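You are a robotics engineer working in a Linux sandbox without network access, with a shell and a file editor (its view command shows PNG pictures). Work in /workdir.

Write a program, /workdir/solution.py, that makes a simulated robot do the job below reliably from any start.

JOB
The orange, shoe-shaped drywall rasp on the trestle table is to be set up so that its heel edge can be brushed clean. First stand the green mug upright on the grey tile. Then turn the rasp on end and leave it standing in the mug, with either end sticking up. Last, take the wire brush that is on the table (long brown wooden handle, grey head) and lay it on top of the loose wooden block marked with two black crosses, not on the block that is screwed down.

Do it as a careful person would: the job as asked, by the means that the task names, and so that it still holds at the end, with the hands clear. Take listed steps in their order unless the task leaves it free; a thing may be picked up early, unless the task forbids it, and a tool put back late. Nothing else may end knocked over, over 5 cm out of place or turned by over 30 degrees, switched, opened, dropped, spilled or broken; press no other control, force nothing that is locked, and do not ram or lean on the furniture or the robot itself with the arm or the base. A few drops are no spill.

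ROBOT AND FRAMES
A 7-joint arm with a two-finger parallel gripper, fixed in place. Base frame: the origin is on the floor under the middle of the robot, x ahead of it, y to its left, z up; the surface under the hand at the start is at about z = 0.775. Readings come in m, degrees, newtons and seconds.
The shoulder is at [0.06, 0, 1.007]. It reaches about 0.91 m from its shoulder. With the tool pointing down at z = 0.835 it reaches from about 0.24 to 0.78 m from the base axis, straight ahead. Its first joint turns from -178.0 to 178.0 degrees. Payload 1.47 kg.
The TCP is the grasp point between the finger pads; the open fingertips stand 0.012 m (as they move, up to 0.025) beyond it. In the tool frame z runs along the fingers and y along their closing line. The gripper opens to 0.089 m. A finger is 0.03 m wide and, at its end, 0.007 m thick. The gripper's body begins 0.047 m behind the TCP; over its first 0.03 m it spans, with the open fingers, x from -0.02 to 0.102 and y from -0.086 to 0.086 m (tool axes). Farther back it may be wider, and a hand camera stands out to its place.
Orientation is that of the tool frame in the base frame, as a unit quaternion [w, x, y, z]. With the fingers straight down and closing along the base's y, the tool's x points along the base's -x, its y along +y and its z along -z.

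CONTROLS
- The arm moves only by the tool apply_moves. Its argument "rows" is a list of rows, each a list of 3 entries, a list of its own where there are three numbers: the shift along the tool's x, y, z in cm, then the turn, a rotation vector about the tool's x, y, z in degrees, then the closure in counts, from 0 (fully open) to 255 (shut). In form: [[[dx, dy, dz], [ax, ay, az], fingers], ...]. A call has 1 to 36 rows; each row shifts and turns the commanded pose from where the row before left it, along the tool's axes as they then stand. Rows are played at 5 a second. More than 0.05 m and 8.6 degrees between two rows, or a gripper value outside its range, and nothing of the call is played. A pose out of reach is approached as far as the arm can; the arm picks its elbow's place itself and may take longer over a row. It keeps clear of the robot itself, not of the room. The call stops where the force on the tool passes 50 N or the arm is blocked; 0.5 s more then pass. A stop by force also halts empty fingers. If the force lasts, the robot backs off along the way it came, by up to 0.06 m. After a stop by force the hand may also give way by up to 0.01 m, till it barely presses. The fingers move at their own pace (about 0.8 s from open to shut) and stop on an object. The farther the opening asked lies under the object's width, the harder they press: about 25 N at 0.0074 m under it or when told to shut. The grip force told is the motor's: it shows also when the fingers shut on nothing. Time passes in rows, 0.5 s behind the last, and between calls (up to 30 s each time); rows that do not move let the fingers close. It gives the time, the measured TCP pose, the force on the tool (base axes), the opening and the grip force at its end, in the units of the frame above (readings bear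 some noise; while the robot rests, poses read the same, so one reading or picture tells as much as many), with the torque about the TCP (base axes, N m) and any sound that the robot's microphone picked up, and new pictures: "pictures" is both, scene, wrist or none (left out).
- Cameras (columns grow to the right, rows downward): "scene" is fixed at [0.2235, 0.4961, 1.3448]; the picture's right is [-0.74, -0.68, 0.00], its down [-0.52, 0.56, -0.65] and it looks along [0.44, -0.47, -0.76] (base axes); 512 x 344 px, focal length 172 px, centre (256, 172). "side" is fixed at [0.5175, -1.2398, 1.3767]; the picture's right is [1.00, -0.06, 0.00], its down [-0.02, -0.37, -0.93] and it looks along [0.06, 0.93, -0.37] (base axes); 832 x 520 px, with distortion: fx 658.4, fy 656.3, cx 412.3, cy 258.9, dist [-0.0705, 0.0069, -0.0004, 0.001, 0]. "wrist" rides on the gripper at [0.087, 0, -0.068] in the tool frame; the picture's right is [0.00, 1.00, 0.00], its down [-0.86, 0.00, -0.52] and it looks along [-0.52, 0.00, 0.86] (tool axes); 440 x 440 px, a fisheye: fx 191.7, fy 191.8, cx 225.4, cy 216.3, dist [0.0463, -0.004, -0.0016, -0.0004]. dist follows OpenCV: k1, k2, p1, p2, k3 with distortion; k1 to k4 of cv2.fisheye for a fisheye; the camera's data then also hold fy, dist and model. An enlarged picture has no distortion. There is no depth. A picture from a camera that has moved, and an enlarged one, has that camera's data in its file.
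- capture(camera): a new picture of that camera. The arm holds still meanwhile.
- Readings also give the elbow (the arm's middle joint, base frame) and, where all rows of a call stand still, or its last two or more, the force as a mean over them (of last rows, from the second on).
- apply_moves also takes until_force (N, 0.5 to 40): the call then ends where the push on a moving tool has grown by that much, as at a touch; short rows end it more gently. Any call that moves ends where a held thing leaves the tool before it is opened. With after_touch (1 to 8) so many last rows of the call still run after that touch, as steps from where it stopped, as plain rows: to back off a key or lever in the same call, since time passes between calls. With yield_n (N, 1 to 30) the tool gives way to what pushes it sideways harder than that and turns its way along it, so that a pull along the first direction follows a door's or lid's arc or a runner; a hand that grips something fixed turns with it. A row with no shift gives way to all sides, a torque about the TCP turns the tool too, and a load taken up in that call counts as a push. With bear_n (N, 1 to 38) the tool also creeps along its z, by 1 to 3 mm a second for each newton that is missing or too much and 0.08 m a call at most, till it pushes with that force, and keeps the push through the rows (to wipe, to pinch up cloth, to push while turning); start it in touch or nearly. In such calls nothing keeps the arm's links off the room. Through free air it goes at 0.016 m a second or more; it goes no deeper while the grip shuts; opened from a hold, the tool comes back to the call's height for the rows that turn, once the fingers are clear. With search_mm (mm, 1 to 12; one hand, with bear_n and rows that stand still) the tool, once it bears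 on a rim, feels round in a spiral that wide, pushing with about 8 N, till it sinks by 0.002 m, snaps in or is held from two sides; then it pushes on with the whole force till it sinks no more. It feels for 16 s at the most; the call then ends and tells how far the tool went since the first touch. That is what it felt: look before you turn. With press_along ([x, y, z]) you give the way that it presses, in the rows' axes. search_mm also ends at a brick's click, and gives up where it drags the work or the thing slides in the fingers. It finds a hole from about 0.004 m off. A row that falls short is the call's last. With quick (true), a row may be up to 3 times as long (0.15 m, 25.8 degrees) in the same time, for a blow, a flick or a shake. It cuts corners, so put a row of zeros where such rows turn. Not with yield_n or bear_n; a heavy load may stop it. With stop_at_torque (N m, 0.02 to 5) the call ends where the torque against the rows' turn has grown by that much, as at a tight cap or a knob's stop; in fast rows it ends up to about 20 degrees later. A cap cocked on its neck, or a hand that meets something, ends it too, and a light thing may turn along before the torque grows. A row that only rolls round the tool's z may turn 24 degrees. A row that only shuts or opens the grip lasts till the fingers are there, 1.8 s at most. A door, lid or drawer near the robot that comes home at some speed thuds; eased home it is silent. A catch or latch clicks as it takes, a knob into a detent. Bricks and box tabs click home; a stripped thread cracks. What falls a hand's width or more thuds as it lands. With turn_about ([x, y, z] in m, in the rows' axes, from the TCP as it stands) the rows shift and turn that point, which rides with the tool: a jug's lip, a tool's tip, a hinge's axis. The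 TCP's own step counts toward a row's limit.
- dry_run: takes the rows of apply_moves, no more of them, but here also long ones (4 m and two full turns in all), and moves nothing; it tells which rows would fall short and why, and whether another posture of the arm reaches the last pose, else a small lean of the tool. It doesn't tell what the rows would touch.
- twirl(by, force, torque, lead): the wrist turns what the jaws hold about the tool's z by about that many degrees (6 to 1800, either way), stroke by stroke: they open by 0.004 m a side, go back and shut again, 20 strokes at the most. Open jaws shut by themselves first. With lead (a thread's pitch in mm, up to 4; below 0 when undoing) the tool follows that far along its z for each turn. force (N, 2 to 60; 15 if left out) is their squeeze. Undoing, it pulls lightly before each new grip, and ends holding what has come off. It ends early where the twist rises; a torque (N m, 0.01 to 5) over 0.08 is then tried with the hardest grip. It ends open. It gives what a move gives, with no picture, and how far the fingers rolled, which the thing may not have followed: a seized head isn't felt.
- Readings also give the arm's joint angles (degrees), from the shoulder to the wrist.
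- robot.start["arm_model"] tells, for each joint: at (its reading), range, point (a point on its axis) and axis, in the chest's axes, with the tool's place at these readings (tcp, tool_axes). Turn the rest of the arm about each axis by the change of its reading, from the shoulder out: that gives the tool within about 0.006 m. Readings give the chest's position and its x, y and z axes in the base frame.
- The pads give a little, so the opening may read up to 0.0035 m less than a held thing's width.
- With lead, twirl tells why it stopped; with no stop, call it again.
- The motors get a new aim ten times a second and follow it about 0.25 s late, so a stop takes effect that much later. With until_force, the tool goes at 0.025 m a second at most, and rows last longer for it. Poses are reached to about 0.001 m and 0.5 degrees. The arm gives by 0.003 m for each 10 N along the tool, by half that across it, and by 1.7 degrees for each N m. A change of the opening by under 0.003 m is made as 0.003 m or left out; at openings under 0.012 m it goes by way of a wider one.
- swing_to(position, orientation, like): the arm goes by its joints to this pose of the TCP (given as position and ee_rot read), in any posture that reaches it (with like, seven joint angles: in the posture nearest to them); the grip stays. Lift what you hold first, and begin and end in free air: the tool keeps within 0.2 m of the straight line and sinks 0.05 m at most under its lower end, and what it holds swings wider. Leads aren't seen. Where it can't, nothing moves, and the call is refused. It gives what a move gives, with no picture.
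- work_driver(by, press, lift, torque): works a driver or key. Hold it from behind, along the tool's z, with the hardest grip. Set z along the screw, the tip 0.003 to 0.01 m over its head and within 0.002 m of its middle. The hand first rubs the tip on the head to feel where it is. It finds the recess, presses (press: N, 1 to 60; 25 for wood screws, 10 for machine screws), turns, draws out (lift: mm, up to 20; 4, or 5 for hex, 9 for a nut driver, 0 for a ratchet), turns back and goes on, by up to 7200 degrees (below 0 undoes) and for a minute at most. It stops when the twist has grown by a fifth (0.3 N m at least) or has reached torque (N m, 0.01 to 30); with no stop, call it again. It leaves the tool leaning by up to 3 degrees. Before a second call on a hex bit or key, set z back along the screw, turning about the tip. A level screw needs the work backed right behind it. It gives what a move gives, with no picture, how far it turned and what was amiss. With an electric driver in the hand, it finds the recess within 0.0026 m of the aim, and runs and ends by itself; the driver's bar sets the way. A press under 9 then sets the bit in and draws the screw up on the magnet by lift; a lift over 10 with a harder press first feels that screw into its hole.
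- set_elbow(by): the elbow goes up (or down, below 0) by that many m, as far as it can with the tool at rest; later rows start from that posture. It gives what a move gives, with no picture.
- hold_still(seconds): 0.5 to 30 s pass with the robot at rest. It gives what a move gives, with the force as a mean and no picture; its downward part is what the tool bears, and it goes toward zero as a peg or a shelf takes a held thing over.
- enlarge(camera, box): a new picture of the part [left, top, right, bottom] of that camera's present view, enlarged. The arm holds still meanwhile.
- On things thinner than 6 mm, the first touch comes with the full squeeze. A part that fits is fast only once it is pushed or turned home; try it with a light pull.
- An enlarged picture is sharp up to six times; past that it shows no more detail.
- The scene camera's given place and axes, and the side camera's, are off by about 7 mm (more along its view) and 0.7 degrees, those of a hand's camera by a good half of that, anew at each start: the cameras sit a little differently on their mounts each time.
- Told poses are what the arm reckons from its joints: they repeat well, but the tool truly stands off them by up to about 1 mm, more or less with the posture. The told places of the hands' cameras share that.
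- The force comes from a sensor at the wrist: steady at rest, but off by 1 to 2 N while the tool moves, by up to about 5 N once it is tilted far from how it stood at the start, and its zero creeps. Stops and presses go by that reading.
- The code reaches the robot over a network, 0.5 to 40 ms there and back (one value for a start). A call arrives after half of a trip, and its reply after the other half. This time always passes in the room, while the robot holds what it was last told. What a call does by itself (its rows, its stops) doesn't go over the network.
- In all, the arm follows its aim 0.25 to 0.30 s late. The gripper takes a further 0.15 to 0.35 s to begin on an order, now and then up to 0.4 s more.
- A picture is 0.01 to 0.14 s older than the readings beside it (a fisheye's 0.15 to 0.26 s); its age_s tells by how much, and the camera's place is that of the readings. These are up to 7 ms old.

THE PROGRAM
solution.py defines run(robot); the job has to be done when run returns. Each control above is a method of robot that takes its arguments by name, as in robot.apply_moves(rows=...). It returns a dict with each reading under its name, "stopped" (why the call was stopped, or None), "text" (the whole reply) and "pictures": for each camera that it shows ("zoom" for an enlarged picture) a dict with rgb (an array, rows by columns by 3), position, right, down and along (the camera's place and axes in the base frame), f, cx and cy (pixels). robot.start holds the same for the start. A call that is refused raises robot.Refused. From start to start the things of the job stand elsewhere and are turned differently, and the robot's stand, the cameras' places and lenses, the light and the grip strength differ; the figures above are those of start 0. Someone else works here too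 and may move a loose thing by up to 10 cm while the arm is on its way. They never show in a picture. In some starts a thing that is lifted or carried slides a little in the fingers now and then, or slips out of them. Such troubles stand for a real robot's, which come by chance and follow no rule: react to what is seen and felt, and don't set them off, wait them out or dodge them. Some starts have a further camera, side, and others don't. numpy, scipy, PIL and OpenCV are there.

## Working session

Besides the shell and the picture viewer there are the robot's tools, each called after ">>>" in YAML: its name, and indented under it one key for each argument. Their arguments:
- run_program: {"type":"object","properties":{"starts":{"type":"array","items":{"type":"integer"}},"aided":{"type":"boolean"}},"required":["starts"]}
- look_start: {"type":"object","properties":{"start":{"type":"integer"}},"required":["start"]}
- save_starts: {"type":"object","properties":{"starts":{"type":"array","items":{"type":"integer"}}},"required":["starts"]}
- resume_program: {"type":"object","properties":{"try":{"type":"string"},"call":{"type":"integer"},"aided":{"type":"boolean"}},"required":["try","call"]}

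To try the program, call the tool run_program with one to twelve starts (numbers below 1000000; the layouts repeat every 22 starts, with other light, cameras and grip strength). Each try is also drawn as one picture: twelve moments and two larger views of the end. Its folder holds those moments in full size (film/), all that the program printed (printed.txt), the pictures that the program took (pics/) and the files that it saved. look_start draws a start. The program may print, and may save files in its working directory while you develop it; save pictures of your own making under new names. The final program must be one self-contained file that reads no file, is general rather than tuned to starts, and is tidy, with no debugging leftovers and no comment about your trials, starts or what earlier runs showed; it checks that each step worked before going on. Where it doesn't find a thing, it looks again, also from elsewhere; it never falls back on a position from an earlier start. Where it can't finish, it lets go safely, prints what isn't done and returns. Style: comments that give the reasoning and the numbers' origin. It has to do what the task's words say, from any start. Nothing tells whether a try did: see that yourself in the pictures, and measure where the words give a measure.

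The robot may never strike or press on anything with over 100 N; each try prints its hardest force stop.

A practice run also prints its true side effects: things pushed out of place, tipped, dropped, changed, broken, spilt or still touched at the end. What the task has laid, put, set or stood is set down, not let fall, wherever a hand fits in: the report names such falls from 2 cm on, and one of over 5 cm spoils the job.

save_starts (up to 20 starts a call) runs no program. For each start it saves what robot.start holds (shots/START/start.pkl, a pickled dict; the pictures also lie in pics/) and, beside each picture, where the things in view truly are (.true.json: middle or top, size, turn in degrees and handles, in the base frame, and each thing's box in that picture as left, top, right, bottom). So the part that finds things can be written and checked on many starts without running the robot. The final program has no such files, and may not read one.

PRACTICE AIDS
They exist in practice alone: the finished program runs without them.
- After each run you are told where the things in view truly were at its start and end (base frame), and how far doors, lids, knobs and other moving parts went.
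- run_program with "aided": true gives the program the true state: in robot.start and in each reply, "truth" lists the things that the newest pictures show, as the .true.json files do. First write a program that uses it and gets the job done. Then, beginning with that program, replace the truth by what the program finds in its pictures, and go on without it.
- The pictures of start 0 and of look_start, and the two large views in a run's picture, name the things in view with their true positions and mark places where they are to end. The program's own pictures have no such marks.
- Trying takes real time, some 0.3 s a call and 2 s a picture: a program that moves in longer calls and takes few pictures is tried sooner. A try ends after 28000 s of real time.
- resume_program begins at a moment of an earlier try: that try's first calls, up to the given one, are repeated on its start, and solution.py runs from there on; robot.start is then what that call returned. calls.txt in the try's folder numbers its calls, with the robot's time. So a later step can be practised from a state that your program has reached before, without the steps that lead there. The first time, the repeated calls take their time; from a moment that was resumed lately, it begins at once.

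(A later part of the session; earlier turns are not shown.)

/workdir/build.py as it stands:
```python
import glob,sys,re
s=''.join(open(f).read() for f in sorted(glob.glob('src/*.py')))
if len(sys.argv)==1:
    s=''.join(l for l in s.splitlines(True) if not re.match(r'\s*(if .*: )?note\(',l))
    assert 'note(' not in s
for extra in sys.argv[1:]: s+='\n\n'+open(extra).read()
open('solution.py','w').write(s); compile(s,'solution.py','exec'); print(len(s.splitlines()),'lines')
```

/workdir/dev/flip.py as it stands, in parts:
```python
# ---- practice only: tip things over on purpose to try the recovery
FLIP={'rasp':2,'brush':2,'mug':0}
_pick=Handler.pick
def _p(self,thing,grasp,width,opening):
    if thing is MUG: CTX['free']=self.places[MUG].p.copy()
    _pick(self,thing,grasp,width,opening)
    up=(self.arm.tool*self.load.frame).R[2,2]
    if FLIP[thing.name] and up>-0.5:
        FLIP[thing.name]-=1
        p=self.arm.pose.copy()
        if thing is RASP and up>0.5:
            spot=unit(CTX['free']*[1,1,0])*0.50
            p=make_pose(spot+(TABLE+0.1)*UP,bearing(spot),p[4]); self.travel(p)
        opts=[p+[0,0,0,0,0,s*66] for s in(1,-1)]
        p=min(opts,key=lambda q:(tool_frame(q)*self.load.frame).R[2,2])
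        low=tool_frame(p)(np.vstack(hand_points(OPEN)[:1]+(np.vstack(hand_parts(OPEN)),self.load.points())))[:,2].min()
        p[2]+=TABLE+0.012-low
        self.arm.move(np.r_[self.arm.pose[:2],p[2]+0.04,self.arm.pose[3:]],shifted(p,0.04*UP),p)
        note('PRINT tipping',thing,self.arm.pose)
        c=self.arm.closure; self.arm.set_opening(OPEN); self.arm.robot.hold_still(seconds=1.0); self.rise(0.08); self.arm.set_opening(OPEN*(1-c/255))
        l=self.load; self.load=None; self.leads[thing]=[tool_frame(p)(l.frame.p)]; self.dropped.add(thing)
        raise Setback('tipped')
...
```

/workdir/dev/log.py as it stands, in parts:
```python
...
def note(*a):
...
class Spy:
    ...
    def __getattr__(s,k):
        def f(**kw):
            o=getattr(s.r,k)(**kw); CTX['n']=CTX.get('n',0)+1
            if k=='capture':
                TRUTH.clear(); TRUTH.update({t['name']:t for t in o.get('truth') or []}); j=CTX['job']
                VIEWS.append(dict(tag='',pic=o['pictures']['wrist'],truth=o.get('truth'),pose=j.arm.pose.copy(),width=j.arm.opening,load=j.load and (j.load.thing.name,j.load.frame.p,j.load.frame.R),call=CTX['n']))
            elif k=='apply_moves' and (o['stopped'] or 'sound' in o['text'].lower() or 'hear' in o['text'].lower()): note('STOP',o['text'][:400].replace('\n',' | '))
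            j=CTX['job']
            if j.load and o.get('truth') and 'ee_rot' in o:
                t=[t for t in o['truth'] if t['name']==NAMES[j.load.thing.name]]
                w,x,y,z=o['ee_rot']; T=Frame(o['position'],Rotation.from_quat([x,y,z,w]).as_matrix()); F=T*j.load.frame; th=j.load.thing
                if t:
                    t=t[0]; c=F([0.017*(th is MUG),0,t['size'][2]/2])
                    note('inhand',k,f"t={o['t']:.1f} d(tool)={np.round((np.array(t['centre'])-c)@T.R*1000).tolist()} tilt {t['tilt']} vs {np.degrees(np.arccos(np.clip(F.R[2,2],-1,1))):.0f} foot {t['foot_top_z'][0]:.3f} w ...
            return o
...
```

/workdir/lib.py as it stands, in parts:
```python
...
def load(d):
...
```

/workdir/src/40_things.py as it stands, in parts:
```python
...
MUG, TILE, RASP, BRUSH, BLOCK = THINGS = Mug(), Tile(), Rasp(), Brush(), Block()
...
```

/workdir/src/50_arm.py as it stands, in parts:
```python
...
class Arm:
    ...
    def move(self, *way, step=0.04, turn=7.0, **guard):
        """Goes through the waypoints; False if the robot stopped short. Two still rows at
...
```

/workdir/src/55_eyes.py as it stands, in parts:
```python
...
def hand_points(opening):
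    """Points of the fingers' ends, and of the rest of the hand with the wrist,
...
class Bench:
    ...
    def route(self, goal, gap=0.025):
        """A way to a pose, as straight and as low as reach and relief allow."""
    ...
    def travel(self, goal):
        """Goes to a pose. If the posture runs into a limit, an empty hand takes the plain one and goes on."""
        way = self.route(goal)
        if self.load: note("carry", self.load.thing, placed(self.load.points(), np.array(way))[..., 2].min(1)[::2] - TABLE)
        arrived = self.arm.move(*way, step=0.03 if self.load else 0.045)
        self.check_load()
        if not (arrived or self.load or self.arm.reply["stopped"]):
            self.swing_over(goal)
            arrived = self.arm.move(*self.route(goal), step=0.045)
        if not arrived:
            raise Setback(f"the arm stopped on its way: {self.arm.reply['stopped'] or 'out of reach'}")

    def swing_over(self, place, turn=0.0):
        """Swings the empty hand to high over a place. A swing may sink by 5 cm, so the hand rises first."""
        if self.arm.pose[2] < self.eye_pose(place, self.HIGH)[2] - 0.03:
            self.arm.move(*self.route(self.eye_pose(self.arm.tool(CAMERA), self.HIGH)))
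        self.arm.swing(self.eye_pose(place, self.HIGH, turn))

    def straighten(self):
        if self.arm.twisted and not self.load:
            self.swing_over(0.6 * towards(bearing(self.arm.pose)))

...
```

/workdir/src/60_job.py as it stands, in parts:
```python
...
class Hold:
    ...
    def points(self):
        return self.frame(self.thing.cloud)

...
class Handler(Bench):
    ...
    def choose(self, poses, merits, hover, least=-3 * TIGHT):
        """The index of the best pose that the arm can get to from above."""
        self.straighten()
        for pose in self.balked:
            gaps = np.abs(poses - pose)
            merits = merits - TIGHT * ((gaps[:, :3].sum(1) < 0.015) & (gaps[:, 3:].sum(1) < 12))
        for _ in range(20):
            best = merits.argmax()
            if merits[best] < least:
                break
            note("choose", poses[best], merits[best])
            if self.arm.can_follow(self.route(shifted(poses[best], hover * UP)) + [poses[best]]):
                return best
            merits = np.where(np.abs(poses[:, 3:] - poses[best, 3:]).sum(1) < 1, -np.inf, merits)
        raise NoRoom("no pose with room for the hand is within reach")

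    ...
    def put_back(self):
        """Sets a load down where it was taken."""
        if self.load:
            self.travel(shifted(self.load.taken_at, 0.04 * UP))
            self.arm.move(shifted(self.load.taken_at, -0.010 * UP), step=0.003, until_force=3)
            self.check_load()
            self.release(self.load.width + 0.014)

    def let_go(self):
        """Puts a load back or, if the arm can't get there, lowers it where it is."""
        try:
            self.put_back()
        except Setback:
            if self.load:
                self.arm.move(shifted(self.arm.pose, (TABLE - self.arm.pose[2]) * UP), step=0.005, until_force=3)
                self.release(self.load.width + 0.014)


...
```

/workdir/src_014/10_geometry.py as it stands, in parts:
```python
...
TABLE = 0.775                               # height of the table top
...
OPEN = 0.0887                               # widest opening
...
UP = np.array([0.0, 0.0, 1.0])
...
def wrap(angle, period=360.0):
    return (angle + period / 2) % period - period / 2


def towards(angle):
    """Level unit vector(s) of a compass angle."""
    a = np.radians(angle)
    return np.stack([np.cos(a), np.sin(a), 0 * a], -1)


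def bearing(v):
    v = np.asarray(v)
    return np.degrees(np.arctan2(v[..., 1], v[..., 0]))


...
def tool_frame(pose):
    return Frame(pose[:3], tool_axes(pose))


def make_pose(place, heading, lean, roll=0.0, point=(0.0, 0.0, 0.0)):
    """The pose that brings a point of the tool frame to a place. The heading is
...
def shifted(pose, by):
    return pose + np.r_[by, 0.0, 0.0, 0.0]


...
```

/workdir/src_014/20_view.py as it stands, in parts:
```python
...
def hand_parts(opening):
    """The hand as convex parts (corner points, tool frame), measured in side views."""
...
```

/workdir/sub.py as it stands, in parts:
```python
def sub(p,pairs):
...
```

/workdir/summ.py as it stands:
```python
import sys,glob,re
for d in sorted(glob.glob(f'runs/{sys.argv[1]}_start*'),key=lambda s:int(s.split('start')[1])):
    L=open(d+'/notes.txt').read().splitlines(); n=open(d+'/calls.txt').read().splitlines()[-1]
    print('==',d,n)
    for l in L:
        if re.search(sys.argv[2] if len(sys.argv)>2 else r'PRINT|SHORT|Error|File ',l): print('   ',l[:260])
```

```bash
cd /workdir && python3 summ.py 021 'PRINT|SHORT|propped|grip|touch' | cut -c1-150 | grep -v "Trying again: tipped"; grep -E "brush|SHORT|PRINT" runs/021_start53/notes.txt | tail -32 | cut -c1-240
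```

```text
== runs/021_start52 281 499.6 s capture
    [c83 v31] grip 0.0780 {'stopped': None, 't': 119.6, 'wrist_force': [-0.8, 1.0, 0.5], 'torque': [-0.09, -0.01, -0.01], 'width': 0.0788, 'finger_for
    [c89 v32] touch True [-0.0, 0.0002, 0.0003, -0.1825, -0.3798, -0.1677] {'stopped': "stopped in row 7: the force on the tool changed by as much as 
    [c102 v36] grip 0.0419 {'stopped': None, 't': 147.9, 'wrist_force': [-0.2, 0.1, 0.5], 'torque': [-0.01, 0.03, -0.01], 'width': 0.0387, 'finger_for
    [c105 v36] PRINT tipping rasp [0.4094, 0.2873, 0.8467, 35.0947, 30.8708, 66.1659]
    [c126 v43] spot rasp F([419.4, 348.9, 775.0] rv[0.0, 0.0, 36.0]) propped ERR [0.4, -0.1] 0.0 tilt 0
    [c133 v45] grip 0.0419 {'stopped': None, 't': 204.0, 'wrist_force': [-0.3, 0.4, -0.1], 'torque': [-0.07, 0.06, -0.03], 'width': 0.0385, 'finger_fo
    [c136 v45] PRINT tipping rasp [0.4099, 0.2866, 0.8474, 34.5734, 29.6842, 65.9057]
    [c155 v52] spot rasp F([421.0, 346.4, 775.0] rv[0.0, 0.0, 37.1]) propped ERR [1.0, 0.4] 0.1 tilt 0
    [c162 v54] grip 0.0419 {'stopped': None, 't': 252.9, 'wrist_force': [0.0, 0.6, 0.2], 'torque': [-0.1, 0.0, -0.01], 'width': 0.0387, 'finger_force'
    [c168 v55] touch True [-0.0003, 0.0001, -0.0023, 0.1379, 0.1594, -0.1164] {'stopped': "stopped in row 8: the force on the tool changed by as much 
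    [c210 v73] grip 0.0220 {'stopped': None, 't': 347.4, 'wrist_force': [-0.3, 0.4, -0.1], 'torque': [-0.05, -0.03, -0.03], 'width': 0.022, 'finger_fo
    [c212 v73] PRINT tipping brush [0.4313, -0.0499, 0.8468, 61.1257, 32.3919, -65.9702]
    [c231 v79] spot brush F([508.0, 20.0, 775.0] rv[-0.0, -0.0, -119.8]) propped ERR [3.0, -1.0] 0.2 tilt 0
    [c238 v81] grip 0.0220 {'stopped': None, 't': 411.6, 'wrist_force': [-0.5, 0.6, 0.0], 'torque': [-0.04, -0.03, -0.04], 'width': 0.022, 'finger_for
    [c240 v81] PRINT tipping brush [0.4944, 0.0019, 0.8466, 59.3821, 31.4502, 66.1677]
    [c257 v87] spot brush F([477.3, 38.2, 775.0] rv[-0.0, -0.0, -121.8]) propped ERR [2.3, 0.2] 0.2 tilt 0
    [c264 v89] grip 0.0220 {'stopped': None, 't': 466.8, 'wrist_force': [-0.2, 0.7, -0.2], 'torque': [-0.06, 0.0, -0.03], 'width': 0.022, 'finger_forc
    [c270 v90] touch True [0.0006, 0.0001, 0.0, 0.1527, 0.3914, 0.174] {'stopped': "stopped in row 7: the force on the tool changed by as much as was 
== runs/021_start53 484 852.7 s capture
    [c47 v14] SHORT [-0.0019, 0.0003, -0.0069, -0.0052, -0.217, -0.2312] {'stopped': None, 't': 67.8, 'wrist_force': [-0.9, 0.0, -0.2], 'torque': [0.0
    [c93 v35] grip 0.0780 {'stopped': None, 't': 143.8, 'wrist_force': [-2.1, -0.5, 0.2], 'torque': [-0.04, -0.14, 0.04], 'width': 0.0792, 'finger_for
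    [c99 v36] touch True [0.0001, 0.0007, 0.0001, 0.2275, 0.0949, -0.0561] {'stopped': "stopped in row 7: the force on the tool changed by as much as 
    [c112 v40] grip 0.0419 {'stopped': None, 't': 175.4, 'wrist_force': [-2.6, 0.0, -0.6], 'torque': [-0.06, -0.37, 0.13], 'width': 0.0393, 'finger_fo
    [c115 v40] PRINT tipping rasp [0.3893, -0.314, 0.8463, -38.8055, 30.2755, 65.8487]
    [c136 v47] spot rasp F([443.1, -344.0, 775.0] rv[0.0, 0.0, 91.1]) propped ERR [3.1, -2.0] 1.1 tilt 5
    [c143 v49] grip 0.0419 {'stopped': None, 't': 237.9, 'wrist_force': [-1.7, 0.2, -0.8], 'torque': [-0.05, -0.28, 0.15], 'width': 0.0393, 'finger_fo
    [c146 v49] PRINT tipping rasp [0.3891, -0.3132, 0.8472, -39.2915, 29.926, 66.0135]
    [c165 v56] spot rasp F([434.1, -356.1, 779.9] rv[-3.3, 3.1, 93.0]) propped ERR [3.1, -2.1] 0.1 tilt 5
    [c172 v58] grip 0.0419 {'stopped': None, 't': 293.1, 'wrist_force': [-2.1, 0.4, -0.2], 'torque': [0.01, -0.21, 0.13], 'width': 0.0393, 'finger_for
    [c178 v59] touch True [-0.0, -0.0006, -0.0015, 0.0861, -0.1392, -0.1372] {'stopped': "stopped in row 8: the force on the tool changed by as much a
    [c220 v77] grip 0.0220 {'stopped': None, 't': 389.3, 'wrist_force': [-2.5, 0.4, 0.0], 'torque': [-0.05, -0.28, -0.12], 'width': 0.0219, 'finger_fo
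    [c222 v77] PRINT tipping brush [0.1258, -0.4058, 0.8529, 9.3127, 45.5535, 65.8953]
    [c239 v83] spot brush F([144.2, -342.4, 775.0] rv[0.0, 0.0, 157.8]) propped ERR [0.2, -0.4] -0.2 tilt 0
    [c246 v85] grip 0.0220 {'stopped': None, 't': 445.3, 'wrist_force': [-3.1, 0.5, -0.8], 'torque': [-0.06, -0.45, 0.1], 'width': 0.0219, 'finger_for
    [c248 v85] SHORT [-0.0004, 0.0008, 0.0394, 0.3989, -0.1053, 27.6685] {'stopped': None, 't': 450.4, 'wrist_force': [-4.4, 0.0, -2.3], 'torque': [-0
    [c248 v85] PRINT tipping brush [0.1193, -0.3329, 0.8914, -21.0286, 45.7837, -38.397]
    [c253 v85] SHORT [-0.0734, 0.0364, -0.0043, 4.0431, 5.1575, -6.753] {'stopped': None, 't': 462.4, 'wrist_force': [-2.2, 0.1, -1.3], 'torque': [-0.
    [c254 v85] SHORT [-0.0016, -0.0181, -0.0733, 5.0374, 7.3697, -6.6934] {'stopped': None, 't': 463.3, 'wrist_force': [-1.5, 0.2, -1.3], 'torque': [-
    [c323 v109] SHORT [0.0474, -0.0497, 0.0, -11.3525, 0.0379, -0.0922] {'stopped': None, 't': 573.9, 'wrist_force': [0.0, 0.0, -0.6], 'torque': [0.01
    [c324 v109] SHORT swing refused [0.1794, 0.3029, 1.068, 59.3599, 14.0, 0.0]
    [c325 v109] SHORT [0.02, -0.0151, 0.0251, -4.0364, 0.0233, -0.2182] {'stopped': None, 't': 577.2, 'wrist_force': [0.1, 0.3, -0.6], 'torque': [-0.0
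    [c325 v109] PRINT Trying again: the arm stopped on its way: out of reach.
    [c484 v169] PRINT Giving up: the brush is nowhere to be seen.
    [c484 v169] PRINT Not done: lay the brush on the marked block.
== runs/021_start56 294 524.5 s capture
    [c90 v35] grip 0.0780 {'stopped': None, 't': 131.2, 'wrist_force': [-0.1, 0.6, 0.7], 'torque': [-0.05, 0.0, 0.02], 'width': 0.0792, 'finger_force'
    [c96 v36] touch True [0.0006, 0.0001, 0.0006, -0.1711, 0.1544, -0.0485] {'stopped': "stopped in row 6: the force on the tool changed by as much as
    [c106 v39] PRINT Trying again: the rasp is no longer where it was.
    [c116 v42] grip 0.0419 {'stopped': None, 't': 170.3, 'wrist_force': [-0.1, -0.4, 0.6], 'torque': [0.03, 0.02, 0.02], 'width': 0.0393, 'finger_forc
    [c119 v42] PRINT tipping rasp [0.4836, 0.1281, 0.8447, 14.4331, 20.3145, -66.127]
    [c138 v49] spot rasp F([534.9, 109.7, 775.0] rv[0.0, 0.0, 42.9]) propped ERR [1.9, -0.3] -0.1 tilt 0
    [c145 v51] grip 0.0419 {'stopped': None, 't': 225.9, 'wrist_force': [0.0, -0.3, 0.6], 'torque': [0.0, 0.0, 0.05], 'width': 0.0387, 'finger_force':
    [c148 v51] PRINT tipping rasp [0.4841, 0.1273, 0.8469, 14.6271, 29.7908, -65.8827]
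    [c167 v58] spot rasp F([538.6, 116.6, 775.0] rv[0.0, 0.0, 55.7]) propped ERR [2.6, -0.4] 0.7 tilt 0
    [c174 v60] grip 0.0419 {'stopped': None, 't': 279.4, 'wrist_force': [0.0, -0.4, 0.5], 'torque': [0.03, 0.0, 0.0], 'width': 0.0387, 'finger_force':
    [c181 v61] touch True [0.0009, 0.0003, -0.0033, 0.156, -0.0813, -0.0668] {'stopped': "stopped in row 9: the force on the tool changed by as much a
    [c223 v79] grip 0.0220 {'stopped': None, 't': 374.4, 'wrist_force': [-0.2, 0.2, 0.3], 'torque': [0.01, -0.06, 0.03], 'width': 0.022, 'finger_force
    [c225 v79] PRINT tipping brush [0.4199, -0.0948, 0.8495, -39.5801, 38.8005, 65.999]
    [c244 v85] spot brush F([464.0, -84.7, 775.0] rv[0.0, 0.0, 146.5]) propped ERR [3.0, -0.7] -0.5 tilt 0
    [c251 v87] grip 0.0220 {'stopped': None, 't': 435.5, 'wrist_force': [-0.7, 0.0, 0.0], 'torque': [0.0, -0.1, 0.04], 'width': 0.022, 'finger_force':
    [c253 v87] PRINT tipping brush [0.4407, -0.0705, 0.8498, -33.6831, 38.7414, -65.8103]
    [c272 v93] spot brush F([447.1, -112.7, 775.0] rv[0.0, 0.0, 138.5]) propped ERR [3.1, -1.7] -0.5 tilt 0
    [c279 v95] grip 0.0220 {'stopped': None, 't': 494.6, 'wrist_force': [-0.1, 0.2, 0.4], 'torque': [0.04, -0.02, 0.02], 'width': 0.022, 'finger_force
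    [c285 v96] touch True [0.0001, 0.0001, -0.0002, 0.2044, 0.0687, -0.0096] {'stopped': "stopped in row 7: the force on the tool changed by as much a
== runs/021_start64 290 517.8 s capture
    [c86 v32] grip 0.0780 {'stopped': None, 't': 130.6, 'wrist_force': [-0.3, 1.9, 1.7], 'torque': [0.0, 0.01, 0.0], 'width': 0.0779, 'finger_force': 
    [c92 v33] touch True [-0.0005, 0.0003, 0.0008, 0.0973, 0.0959, -0.3931] {'stopped': "stopped in row 6: the force on the tool changed by as much as
    [c107 v37] grip 0.0419 {'stopped': None, 't': 162.1, 'wrist_force': [-0.1, 0.3, 0.5], 'torque': [-0.04, 0.05, 0.02], 'width': 0.0383, 'finger_forc
    [c110 v37] PRINT tipping rasp [0.4556, 0.2056, 0.8463, 23.8653, 30.1166, -66.054]
    [c129 v44] spot rasp F([516.3, 188.2, 775.0] rv[0.0, 0.0, 19.6]) propped ERR [0.3, -0.8] 0.6 tilt 0
    [c136 v46] grip 0.0419 {'stopped': None, 't': 214.0, 'wrist_force': [0.4, 0.9, 0.5], 'torque': [-0.04, -0.16, 0.0], 'width': 0.0383, 'finger_force
    [c139 v46] PRINT tipping rasp [0.4554, 0.2055, 0.8464, 23.8401, 29.6394, 66.0599]
    [c160 v53] spot rasp F([479.5, 250.4, 775.0] rv[0.0, 0.0, 30.3]) propped ERR [0.5, 1.4] 0.3 tilt 17
    [c167 v55] grip 0.0419 {'stopped': None, 't': 270.2, 'wrist_force': [0.0, 0.1, 0.6], 'torque': [-0.05, 0.04, 0.01], 'width': 0.0452, 'finger_force
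    [c173 v56] touch True [-0.0001, -0.0003, -0.0013, -0.0127, 0.0445, -0.16] {'stopped': "stopped in row 7: the force on the tool changed by as much 
    [c217 v74] grip 0.0220 {'stopped': None, 't': 366.2, 'wrist_force': [0.0, 0.2, 0.3], 'torque': [-0.02, 0.02, -0.03], 'width': 0.0221, 'finger_forc
    [c219 v74] PRINT tipping brush [0.4255, -0.2147, 0.85, 0.1333, 38.2088, 65.8815]
    [c238 v80] spot brush F([448.7, -184.1, 775.0] rv[-0.0, -0.0, -178.0]) propped ERR [1.7, -0.1] 0.0 tilt 0
    [c245 v82] grip 0.0220 {'stopped': None, 't': 425.7, 'wrist_force': [-0.4, 0.4, 0.5], 'torque': [-0.05, -0.07, -0.04], 'width': 0.0221, 'finger_fo
    [c247 v82] PRINT tipping brush [0.4216, -0.1849, 0.8491, 1.5772, 38.8919, 66.1838]
    [c266 v88] spot brush F([448.3, -163.3, 775.0] rv[-0.0, -0.0, -171.8]) propped ERR [1.3, -0.3] 0.2 tilt 0
    [c273 v90] grip 0.0220 {'stopped': None, 't': 484.8, 'wrist_force': [0.4, -0.3, 2.3], 'torque': [-0.11, 0.01, -0.05], 'width': 0.0221, 'finger_for
    [c279 v91] touch True [-0.0005, 0.0, 0.0032, -0.2601, 0.2556, -0.1992] {'stopped': "stopped in row 5: the force on the tool changed by as much as 
[c324 v109] SHORT swing refused [0.1794, 0.3029, 1.068, 59.3599, 14.0, 0.0]
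[c325 v109] SHORT [0.02, -0.0151, 0.0251, -4.0364, 0.0233, -0.2182] {'stopped': None, 't': 577.2, 'wrist_force': [0.1, 0.3, -0.6], 'torque': [-0.01, -0.02, 0.01], 'width': 0.0884, 'finger_force': 0.1, 'joint angles': [-61.5, -113.1, 25.4, 1
[c325 v109] PRINT Trying again: the arm stopped on its way: out of reach.
[c332 v111] spot brush F([498.6, 45.5, 787.4] rv[44.8, -107.6, -95.2]) 0.3656 ERR [218.6, 221.5] -13.8 tilt 162
[c334 v112] spot brush F([510.8, 69.4, 787.4] rv[44.8, -107.6, -95.2]) 0.5056 ERR [230.8, 245.4] -13.8 tilt 162
[c336 v113] spot brush F([441.9, -10.5, 787.4] rv[44.4, -107.9, -95.5]) 0.5740 ERR [161.9, 165.5] -14.2 tilt 162
[c338 v114] spot brush F([209.6, 76.6, 799.0] rv[-128.8, -120.6, -5.6]) 0.1586 ERR [-70.4, 252.6] -152.8 tilt 162
[c340 v115] spot brush F([366.0, 180.7, 787.4] rv[-30.2, -118.6, 104.9]) 0.5112 ERR [86.0, 356.7] -87.5 tilt 162
[c342 v116] spot brush F([219.3, -41.2, 799.0] rv[127.5, -122.0, 5.6]) 0.3429 ERR [-60.7, 134.8] 33.5 tilt 162
[c344 v117] spot brush F([467.2, 207.8, 787.4] rv[-86.5, -51.7, 45.7]) 0.4052 ERR [187.2, 383.8] -177.3 tilt 162
[c346 v118] spot brush F([527.2, 102.9, 787.4] rv[44.8, -107.6, -95.2]) 0.4500 ERR [247.2, 278.9] -13.8 tilt 162
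[c348 v119] spot brush F([521.3, 77.0, 787.4] rv[44.1, -108.2, -95.7]) 0.5185 ERR [241.3, 253.0] -14.7 tilt 162
[c400 v136] spot brush F([34.4, -771.6, 787.4] rv[-44.7, -107.7, 95.3]) 0.4691 ERR [-245.6, -595.6] -104.0 tilt 162
[c402 v137] spot brush F([65.2, -817.4, 775.0] rv[0.0, 0.0, 134.9]) 0.6209 ERR [-214.8, -641.4] -104.1 tilt 162
[c404 v138] spot brush F([-44.8, -692.5, 787.4] rv[91.4, -38.1, -33.7]) 0.3643 ERR [-324.8, -516.5] 75.7 tilt 162
[c406 v139] spot brush F([475.4, 37.3, 775.0] rv[-0.0, -0.0, -134.8]) 0.5585 ERR [195.4, 213.3] -13.8 tilt 162
[c408 v140] spot brush F([500.3, 57.2, 787.4] rv[44.1, -108.2, -95.7]) 0.4753 ERR [220.3, 233.2] -14.7 tilt 162
[c410 v141] spot brush F([409.2, -43.9, 787.4] rv[44.3, -108.0, -95.5]) 0.5118 ERR [129.2, 132.1] -14.4 tilt 162
[c412 v142] spot brush F([298.2, -139.1, 775.0] rv[-0.0, -0.0, -133.9]) 0.5769 ERR [18.2, 36.9] -12.9 tilt 162
[c414 v143] spot brush F([206.5, -113.7, 787.4] rv[-73.1, -76.4, 67.6]) 0.2192 ERR [-73.5, 62.3] -146.4 tilt 162
[c416 v144] spot brush F([165.6, -274.6, 775.0] rv[-0.0, -0.0, -135.2]) 0.5812 ERR [-114.4, -98.6] -14.2 tilt 162
[c467 v161] spot brush F([51.3, -789.5, 787.4] rv[-43.7, -108.6, 96.0]) 0.4710 ERR [-228.7, -613.5] -102.8 tilt 162
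[c469 v162] spot brush F([63.2, -816.7, 775.0] rv[0.0, 0.0, 134.9]) 0.6462 ERR [-216.8, -640.7] -104.1 tilt 162
[c471 v163] spot brush F([20.2, -757.4, 787.4] rv[-44.0, -108.3, 95.8]) 0.4857 ERR [-259.8, -581.4] -103.3 tilt 162
[c474 v164] spot brush F([473.8, 216.4, 787.4] rv[-86.4, -51.8, 45.9]) 0.4652 ERR [193.8, 392.4] -177.1 tilt 162
[c476 v165] spot brush F([529.5, 247.7, 799.0] rv[161.1, -75.2, 7.0]) 0.4671 ERR [249.5, 423.7] 70.9 tilt 162
[c478 v166] spot brush F([521.4, 77.6, 787.4] rv[44.8, -107.6, -95.2]) 0.4625 ERR [241.4, 253.6] -13.8 tilt 162
[c480 v167] spot brush F([298.7, -139.6, 775.0] rv[-0.0, -0.0, -134.0]) 0.5739 ERR [18.7, 36.4] -13.0 tilt 162
[c482 v168] spot brush F([153.6, -155.2, 787.4] rv[97.0, -3.4, -3.0]) 0.1375 ERR [-126.4, 20.8] 117.0 tilt 162
[c484 v169] spot brush F([135.3, -303.7, 775.0] rv[-0.0, -0.0, -134.3]) 0.4338 ERR [-144.7, -127.7] -13.3 tilt 162
[c484 v169] PRINT Giving up: the brush is nowhere to be seen.
[c484 v169] PRINT Not done: lay the brush on the marked block.
```

```bash
cd /workdir && python3 - <<'EOF'
from sub import sub
sub('src/55_eyes.py',[
('''        way = self.route(goal)
        if self.load: note(''','''        self.straighten()
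        way = self.route(goal)
        if self.load: note('''),
('''            self.swing_over(goal)
            arrived''','''            self.straighten(always=True)
            arrived'''),
('''    def straighten(self):
        if self.arm.twisted and not self.load:
''','''    def straighten(self, always=False):
        """Unwinds the arm, if the hand is empty, at a distance where the plain posture is easy."""
        if (always or self.arm.twisted) and not self.load:
            note("straighten", self.arm.pose, self.arm.reply["joint angles"])
''')])
sub('src/60_job.py',[('''                self.put_back()
                self.straighten()
''','''                self.put_back()
''')])
sub('dev/log.py',[('''            j=CTX['job']
            if j.load and o.get''','''            j=CTX['job']
            if o.get('elbow') and o['elbow'][2]<1.02: note('LOWELBOW',o['elbow'],o['joint angles'],o['position'])
            if j.load and o.get''')])
sub('dev/flip.py',[(("        p=self.arm.pose.copy()","        note('PRINT tipping'"),'''        p=self.arm.pose.copy(); b=bearing(CTX['free']); b0=-45 if b<0 else 0
        spot=0.47*towards(b0+(-8 if thing is BRUSH else 15))
        h=b0+90*np.sign(wrap(p[3]-bearing(p)) or 1)
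        self.travel(make_pose(spot+(TABLE+0.2)*UP,h,p[4]))
        p=make_pose(spot+(TABLE+0.2)*UP,h,-89)
        low=tool_frame(p)(np.vstack(hand_points(OPEN)[:1]+(np.vstack(hand_parts(OPEN)),self.load.points())))[:,2].min()
        self.arm.move(p,shifted(p,(TABLE+0.015-low)*UP)); p=self.arm.pose.copy()
'''),("'rasp':2,'brush':2","'rasp':1,'brush':1")])
EOF
python3 build.py dev/log.py dev/flip.py
```

```text
1636 lines
```

>>> run_program:
  starts: [52,57,64,70]
  aided: true

```text
start 52: the program ran to its end; ended at 413 s after 228 calls; force stops 0; side effects: none; picture: runs/022_start52/film.png
truly, at the start (base frame, m): mug middle [0.41, 0.268, 0.822], turned -72.0 degrees; floor tile middle [0.433, 0.506, 0.779], turned -32.0 degrees; drywall rasp middle [0.618, 0.596, 0.798], turned -143.0 degrees; wire brush middle [0.442, -0.028, 0.788], turned -118.0 degrees; marked block middle [0.882, -0.063, 0.794], turned -11.0 degrees; carpenter pencil middle [0.59, 0.0, 0.779], turned 90.0 degrees; battery pack middle [0.675, -0.17, 0.861], turned -90.0 degrees; screw gun middle [0.691, 0.141, 0.809], turned 75.0 degrees; screw gun direction switch middle [0.678, 0.148, 0.812], slid to 0.0 (shut 0.0, open 0.008)
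truly, at the end (base frame, m): mug middle [0.421, 0.482, 0.831], turned -88.0 degrees; floor tile middle [0.433, 0.506, 0.779], turned -32.0 degrees; drywall rasp middle [0.43, 0.492, 0.855], turned -38.0 degrees; wire brush middle [0.84, -0.051, 0.826], turned 9.0 degrees; marked block middle [0.882, -0.063, 0.794], turned -11.0 degrees; second cleat screw middle [0.65, 0.43, 0.819], slid to 0.0 (shut 0.0, open 0.01); first cleat screw middle [0.65, 0.48, 0.819], slid to 0.0 (shut 0.0, open 0.01); wire nut middle [0.605, 0.28, 0.788], turned 0.0 degrees; wire nut middle [0.65, 0.305, 0.788], turned 0.0 degrees; screw gun chuck middle [0.664, 0.246, 0.807], turned to -0.0 degrees (shut 0.0, open 360.0); screwdriver middle [0.69, 0.685, 0.787], turned 2.0 degrees
truly, parts that move: screw gun direction switch slides from 0 (shut) to 8 (open) mm: 0 at the start, 0 to 0 on the way, 0 at the end; screw gun chuck turns from 0 (shut) to 360 (open) degrees: -0 at the start, -0 to -0 on the way, -0 at the end; third cleat screw slides from 0 (shut) to 16 (open) mm: -0 at the start, -0 to -0 on the way, -0 at the end; screw gun trigger slides from 0 (shut) to 8 (open) mm: -0 at the start, -0 to -0 on the way, -0 at the end; table charger switch turns from 0 (shut) to 52 (open) degrees: -0 at the start, -0 to -0 on the way, -0 at the end; pack six release button turns from 0 (shut) to 12 (open) degrees: -0 at the start, -0 to -0 on the way, -0 at the end; pack five release button turns from 0 (shut) to 12 (open) degrees: -0 at the start, -0 to -0 on the way, -0 at the end; first cleat screw slides from 0 (shut) to 10 (open) mm: 0 at the start, 0 to 0 on the way, 0 at the end
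Trying again: tipped.
Trying again: tipped.
Trying again: the arm stopped on its way: stopped in row 9: the held thing left the tool; the commanded pose is now the measured one.

start 57: the program ran to its end; ended at 441 s after 252 calls; force stops 0; side effects: table pencil0 was pushed out of place; picture: runs/022_start57/film.png
truly, at the start (base frame, m): mug middle [0.35, -0.174, 0.822], turned -169.0 degrees; floor tile middle [0.648, 0.091, 0.779], turned 47.0 degrees; drywall rasp middle [0.845, -0.003, 0.798], turned 154.0 degrees; wire brush middle [0.204, -0.4, 0.788], turned 77.0 degrees; marked block middle [0.56, -0.681, 0.794], turned 133.0 degrees; carpenter pencil middle [0.417, -0.417, 0.779], turned 45.0 degrees; screw gun middle [0.588, -0.389, 0.809], turned 30.0 degrees; screw gun direction switch middle [0.584, -0.374, 0.812], slid to 0.0 (shut 0.0, open 0.008); battery pack middle [0.357, -0.597, 0.861], turned -135.0 degrees; screw gun trigger middle [0.607, -0.389, 0.809], slid to -0.0 (shut 0.0, open 0.008); chalk line reel middle [0.507, -0.515, 0.792], turned 15.0 degrees; screw gun chuck middle [0.644, -0.295, 0.807], turned to -0.0 degrees (shut 0.0, open 360.0); wire nut middle [0.626, -0.23, 0.788], turned -45.0 degrees; table charger middle [0.333, -0.615, 0.803], turned -135.0 degrees; table charger switch middle [0.288, -0.641, 0.837], turned to -0.0 degrees (shut 0.0, open 52.0)
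truly, at the end (base frame, m): mug middle [0.632, 0.08, 0.831], turned -140.0 degrees; floor tile middle [0.648, 0.091, 0.779], turned 47.0 degrees; drywall rasp middle [0.647, 0.08, 0.856], turned -85.0 degrees; wire brush middle [0.572, -0.674, 0.824], turned 123.0 degrees; marked block middle [0.56, -0.681, 0.794], turned 133.0 degrees; first cleat screw middle [0.799, -0.12, 0.819], slid to 0.0 (shut 0.0, open 0.01); second cleat screw middle [0.764, -0.155, 0.819], slid to 0.0 (shut 0.0, open 0.01); wire nut middle [0.626, -0.23, 0.788], turned -45.0 degrees; wire nut middle [0.675, -0.244, 0.788], turned -45.0 degrees; screwdriver middle [0.972, -0.003, 0.787], turned -43.0 degrees; screw gun chuck middle [0.644, -0.295, 0.807], turned to -0.0 degrees (shut 0.0, open 360.0)
truly, parts that move: screw gun direction switch slides from 0 (shut) to 8 (open) mm: 0 at the start, 0 to 0 on the way, 0 at the end; screw gun trigger slides from 0 (shut) to 8 (open) mm: -0 at the start, -0 to -0 on the way, -0 at the end; screw gun chuck turns from 0 (shut) to 360 (open) degrees: -0 at the start, -0 to -0 on the way, -0 at the end; table charger switch turns from 0 (shut) to 52 (open) degrees: -0 at the start, -0 to -0 on the way, -0 at the end; pack six release button turns from 0 (shut) to 12 (open) degrees: -0 at the start, -0 to -0 on the way, -0 at the end; third cleat screw slides from 0 (shut) to 16 (open) mm: -0 at the start, -0 to -0 on the way, -0 at the end; first cleat screw slides from 0 (shut) to 10 (open) mm: 0 at the start, 0 to 0 on the way, 0 at the end; pack five release button turns from 0 (shut) to 12 (open) degrees: -0 at the start, -0 to -0 on the way, -0 at the end
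Trying again: the mug slipped out of the fingers.
Trying again: the rasp slipped out of the fingers.
Trying again: tipped.

start 64: the program ran to its end; ended at 702 s after 366 calls; force stops 0; side effects: none; picture: runs/022_start64/film.png
truly, at the start (base frame, m): mug middle [0.387, 0.162, 0.822], turned -107.0 degrees; floor tile middle [0.451, 0.365, 0.779], turned -126.0 degrees; drywall rasp middle [0.583, 0.577, 0.798], turned -133.0 degrees; wire brush middle [0.451, -0.214, 0.788], turned -179.0 degrees; marked block middle [0.912, -0.039, 0.794], turned -177.0 degrees; battery pack middle [0.675, -0.17, 0.861], turned -90.0 degrees; table charger switch middle [0.657, -0.25, 0.837], turned to -0.0 degrees (shut 0.0, open 52.0); table charger middle [0.67, -0.2, 0.803], turned -90.0 degrees; carpenter pencil middle [0.59, 0.0, 0.779], turned 90.0 degrees
truly, at the end (base frame, m): mug middle [0.447, 0.348, 0.831], turned -110.0 degrees; floor tile middle [0.451, 0.365, 0.779], turned -126.0 degrees; drywall rasp middle [0.444, 0.373, 0.855], turned 139.0 degrees; wire brush middle [0.896, -0.039, 0.826], turned -177.0 degrees; marked block middle [0.912, -0.039, 0.794], turned -177.0 degrees; wire nut middle [0.605, 0.28, 0.788], turned 0.0 degrees; second cleat screw middle [0.65, 0.43, 0.819], slid to 0.0 (shut 0.0, open 0.01); wire nut middle [0.65, 0.305, 0.788], turned 0.0 degrees; screw gun chuck middle [0.664, 0.246, 0.807], turned to -0.0 degrees (shut 0.0, open 360.0); first cleat screw middle [0.65, 0.48, 0.819], slid to 0.0 (shut 0.0, open 0.01); screw gun direction switch middle [0.678, 0.148, 0.812], slid to 0.0 (shut 0.0, open 0.008); screw gun middle [0.691, 0.141, 0.809], turned 75.0 degrees; screw gun trigger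 middle [0.704, 0.154, 0.809], slid to -0.0 (shut 0.0, open 0.008); carpenter pencil middle [0.59, 0.0, 0.779], turned 90.0 degrees; single wall box middle [0.79, 0.35, 0.81], turned 10.0 degrees
truly, parts that move: table charger switch turns from 0 (shut) to 52 (open) degrees: -0 at the start, -0 to -0 on the way, -0 at the end; pack six release button turns from 0 (shut) to 12 (open) degrees: -0 at the start, -0 to -0 on the way, -0 at the end; screw gun direction switch slides from 0 (shut) to 8 (open) mm: 0 at the start, 0 to 0 on the way, 0 at the end; screw gun trigger slides from 0 (shut) to 8 (open) mm: -0 at the start, -0 to -0 on the way, -0 at the end; screw gun chuck turns from 0 (shut) to 360 (open) degrees: -0 at the start, -0 to -0 on the way, -0 at the end; third cleat screw slides from 0 (shut) to 16 (open) mm: -0 at the start, -0 to -0 on the way, -0 at the end; first cleat screw slides from 0 (shut) to 10 (open) mm: 0 at the start, 0 to 0 on the way, 0 at the end; second cleat screw slides from 0 (shut) to 10 (open) mm: 0 at the start, 0 to 0 on the way, 0 at the end
Trying again: the rasp slipped out of the fingers.
Trying again: tipped.
Trying again: the brush is not between the fingers.
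Trying again: the brush is no longer where it was.
Trying again: the brush is no longer where it was.
Trying again: the brush is no longer where it was.
Trying again: the brush is no longer where it was.
Trying again: the brush is no longer where it was.
Trying again: the brush is not between the fingers.

start 70: the program ran to its end; ended at 413 s after 280 calls; force stops 0; side effects: small tote wirebrush8 tipped; small tote wirebrush8 is still touched; picture: runs/022_start70/film.png
truly, at the start (base frame, m): mug middle [0.409, -0.197, 0.822], turned -79.0 degrees; floor tile middle [0.716, 0.071, 0.779], turned -17.0 degrees; drywall rasp middle [0.898, -0.035, 0.798], turned -40.0 degrees; wire brush middle [0.139, -0.491, 0.788], turned -80.0 degrees; marked block middle [0.582, -0.681, 0.794], turned -37.0 degrees; carpenter pencil middle [0.417, -0.417, 0.779], turned 45.0 degrees; battery pack middle [0.357, -0.597, 0.861], turned -135.0 degrees; pack six release button middle [0.317, -0.638, 0.86], turned to -0.0 degrees (shut 0.0, open 12.0); table charger switch middle [0.288, -0.641, 0.837], turned to -0.0 degrees (shut 0.0, open 52.0)
truly, at the end (base frame, m): mug middle [0.724, 0.068, 0.831], turned -29.0 degrees; floor tile middle [0.716, 0.071, 0.779], turned -17.0 degrees; drywall rasp middle [0.711, 0.069, 0.857], turned 112.0 degrees; wire brush middle [0.254, -0.371, 0.899], turned 38.0 degrees; marked block middle [0.582, -0.681, 0.794], turned -37.0 degrees; carpenter pencil middle [0.417, -0.417, 0.779], turned 45.0 degrees; battery pack middle [0.357, -0.597, 0.861], turned -135.0 degrees; pack six release button middle [0.317, -0.638, 0.86], turned to -0.0 degrees (shut 0.0, open 12.0); table charger middle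 [0.333, -0.615, 0.803], turned -135.0 degrees; chalk line reel middle [0.507, -0.515, 0.792], turned 15.0 degrees; screw gun middle [0.588, -0.389, 0.809], turned 30.0 degrees; screw gun direction switch middle [0.584, -0.374, 0.812], slid to 0.0 (shut 0.0, open 0.008); screw gun trigger middle [0.607, -0.389, 0.809], slid to -0.0 (shut 0.0, open 0.008); screw gun chuck middle [0.644, -0.295, 0.807], turned to -0.0 degrees (shut 0.0, open 360.0)
truly, parts that move: pack six release button turns from 0 (shut) to 12 (open) degrees: -0 at the start, -0 to -0 on the way, -0 at the end; table charger switch turns from 0 (shut) to 52 (open) degrees: -0 at the start, -0 to -0 on the way, -0 at the end; screw gun direction switch slides from 0 (shut) to 8 (open) mm: 0 at the start, 0 to 0 on the way, 0 at the end; screw gun trigger slides from 0 (shut) to 8 (open) mm: -0 at the start, -0 to -0 on the way, -0 at the end; screw gun chuck turns from 0 (shut) to 360 (open) degrees: -0 at the start, -0 to -0 on the way, -0 at the end; third cleat screw slides from 0 (shut) to 16 (open) mm: -0 at the start, -0 to -0 on the way, -0 at the end; first cleat screw slides from 0 (shut) to 10 (open) mm: 0 at the start, 0 to 0 on the way, 0 at the end; second cleat screw slides from 0 (shut) to 10 (open) mm: 0 at the start, 0 to 0 on the way, 0 at the end
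Trying again: tipped.
Trying again: tipped.
Trying again: the arm stopped on its way: out of reach.
Trying again: the arm stopped on its way: out of reach.
Trying again: the arm stopped on its way: out of reach.
Trying again: the arm stopped on its way: out of reach.
Trying again: the arm stopped on its way: out of reach.
Trying again: the arm stopped on its way: out of reach.
Trying again: the arm stopped on its way: out of reach.
Trying again: the arm stopped on its way: out of reach.
Trying again: the arm stopped on its way: out of reach.
Trying again: the arm stopped on its way: out of reach.
Trying again: the arm stopped on its way: out of reach.
Trying again: the arm stopped on its way: out of reach.
Trying again: the arm stopped on its way: out of reach.
Trying again: the arm stopped on its way: out of reach.
Not done: lay the brush on the marked block.
```

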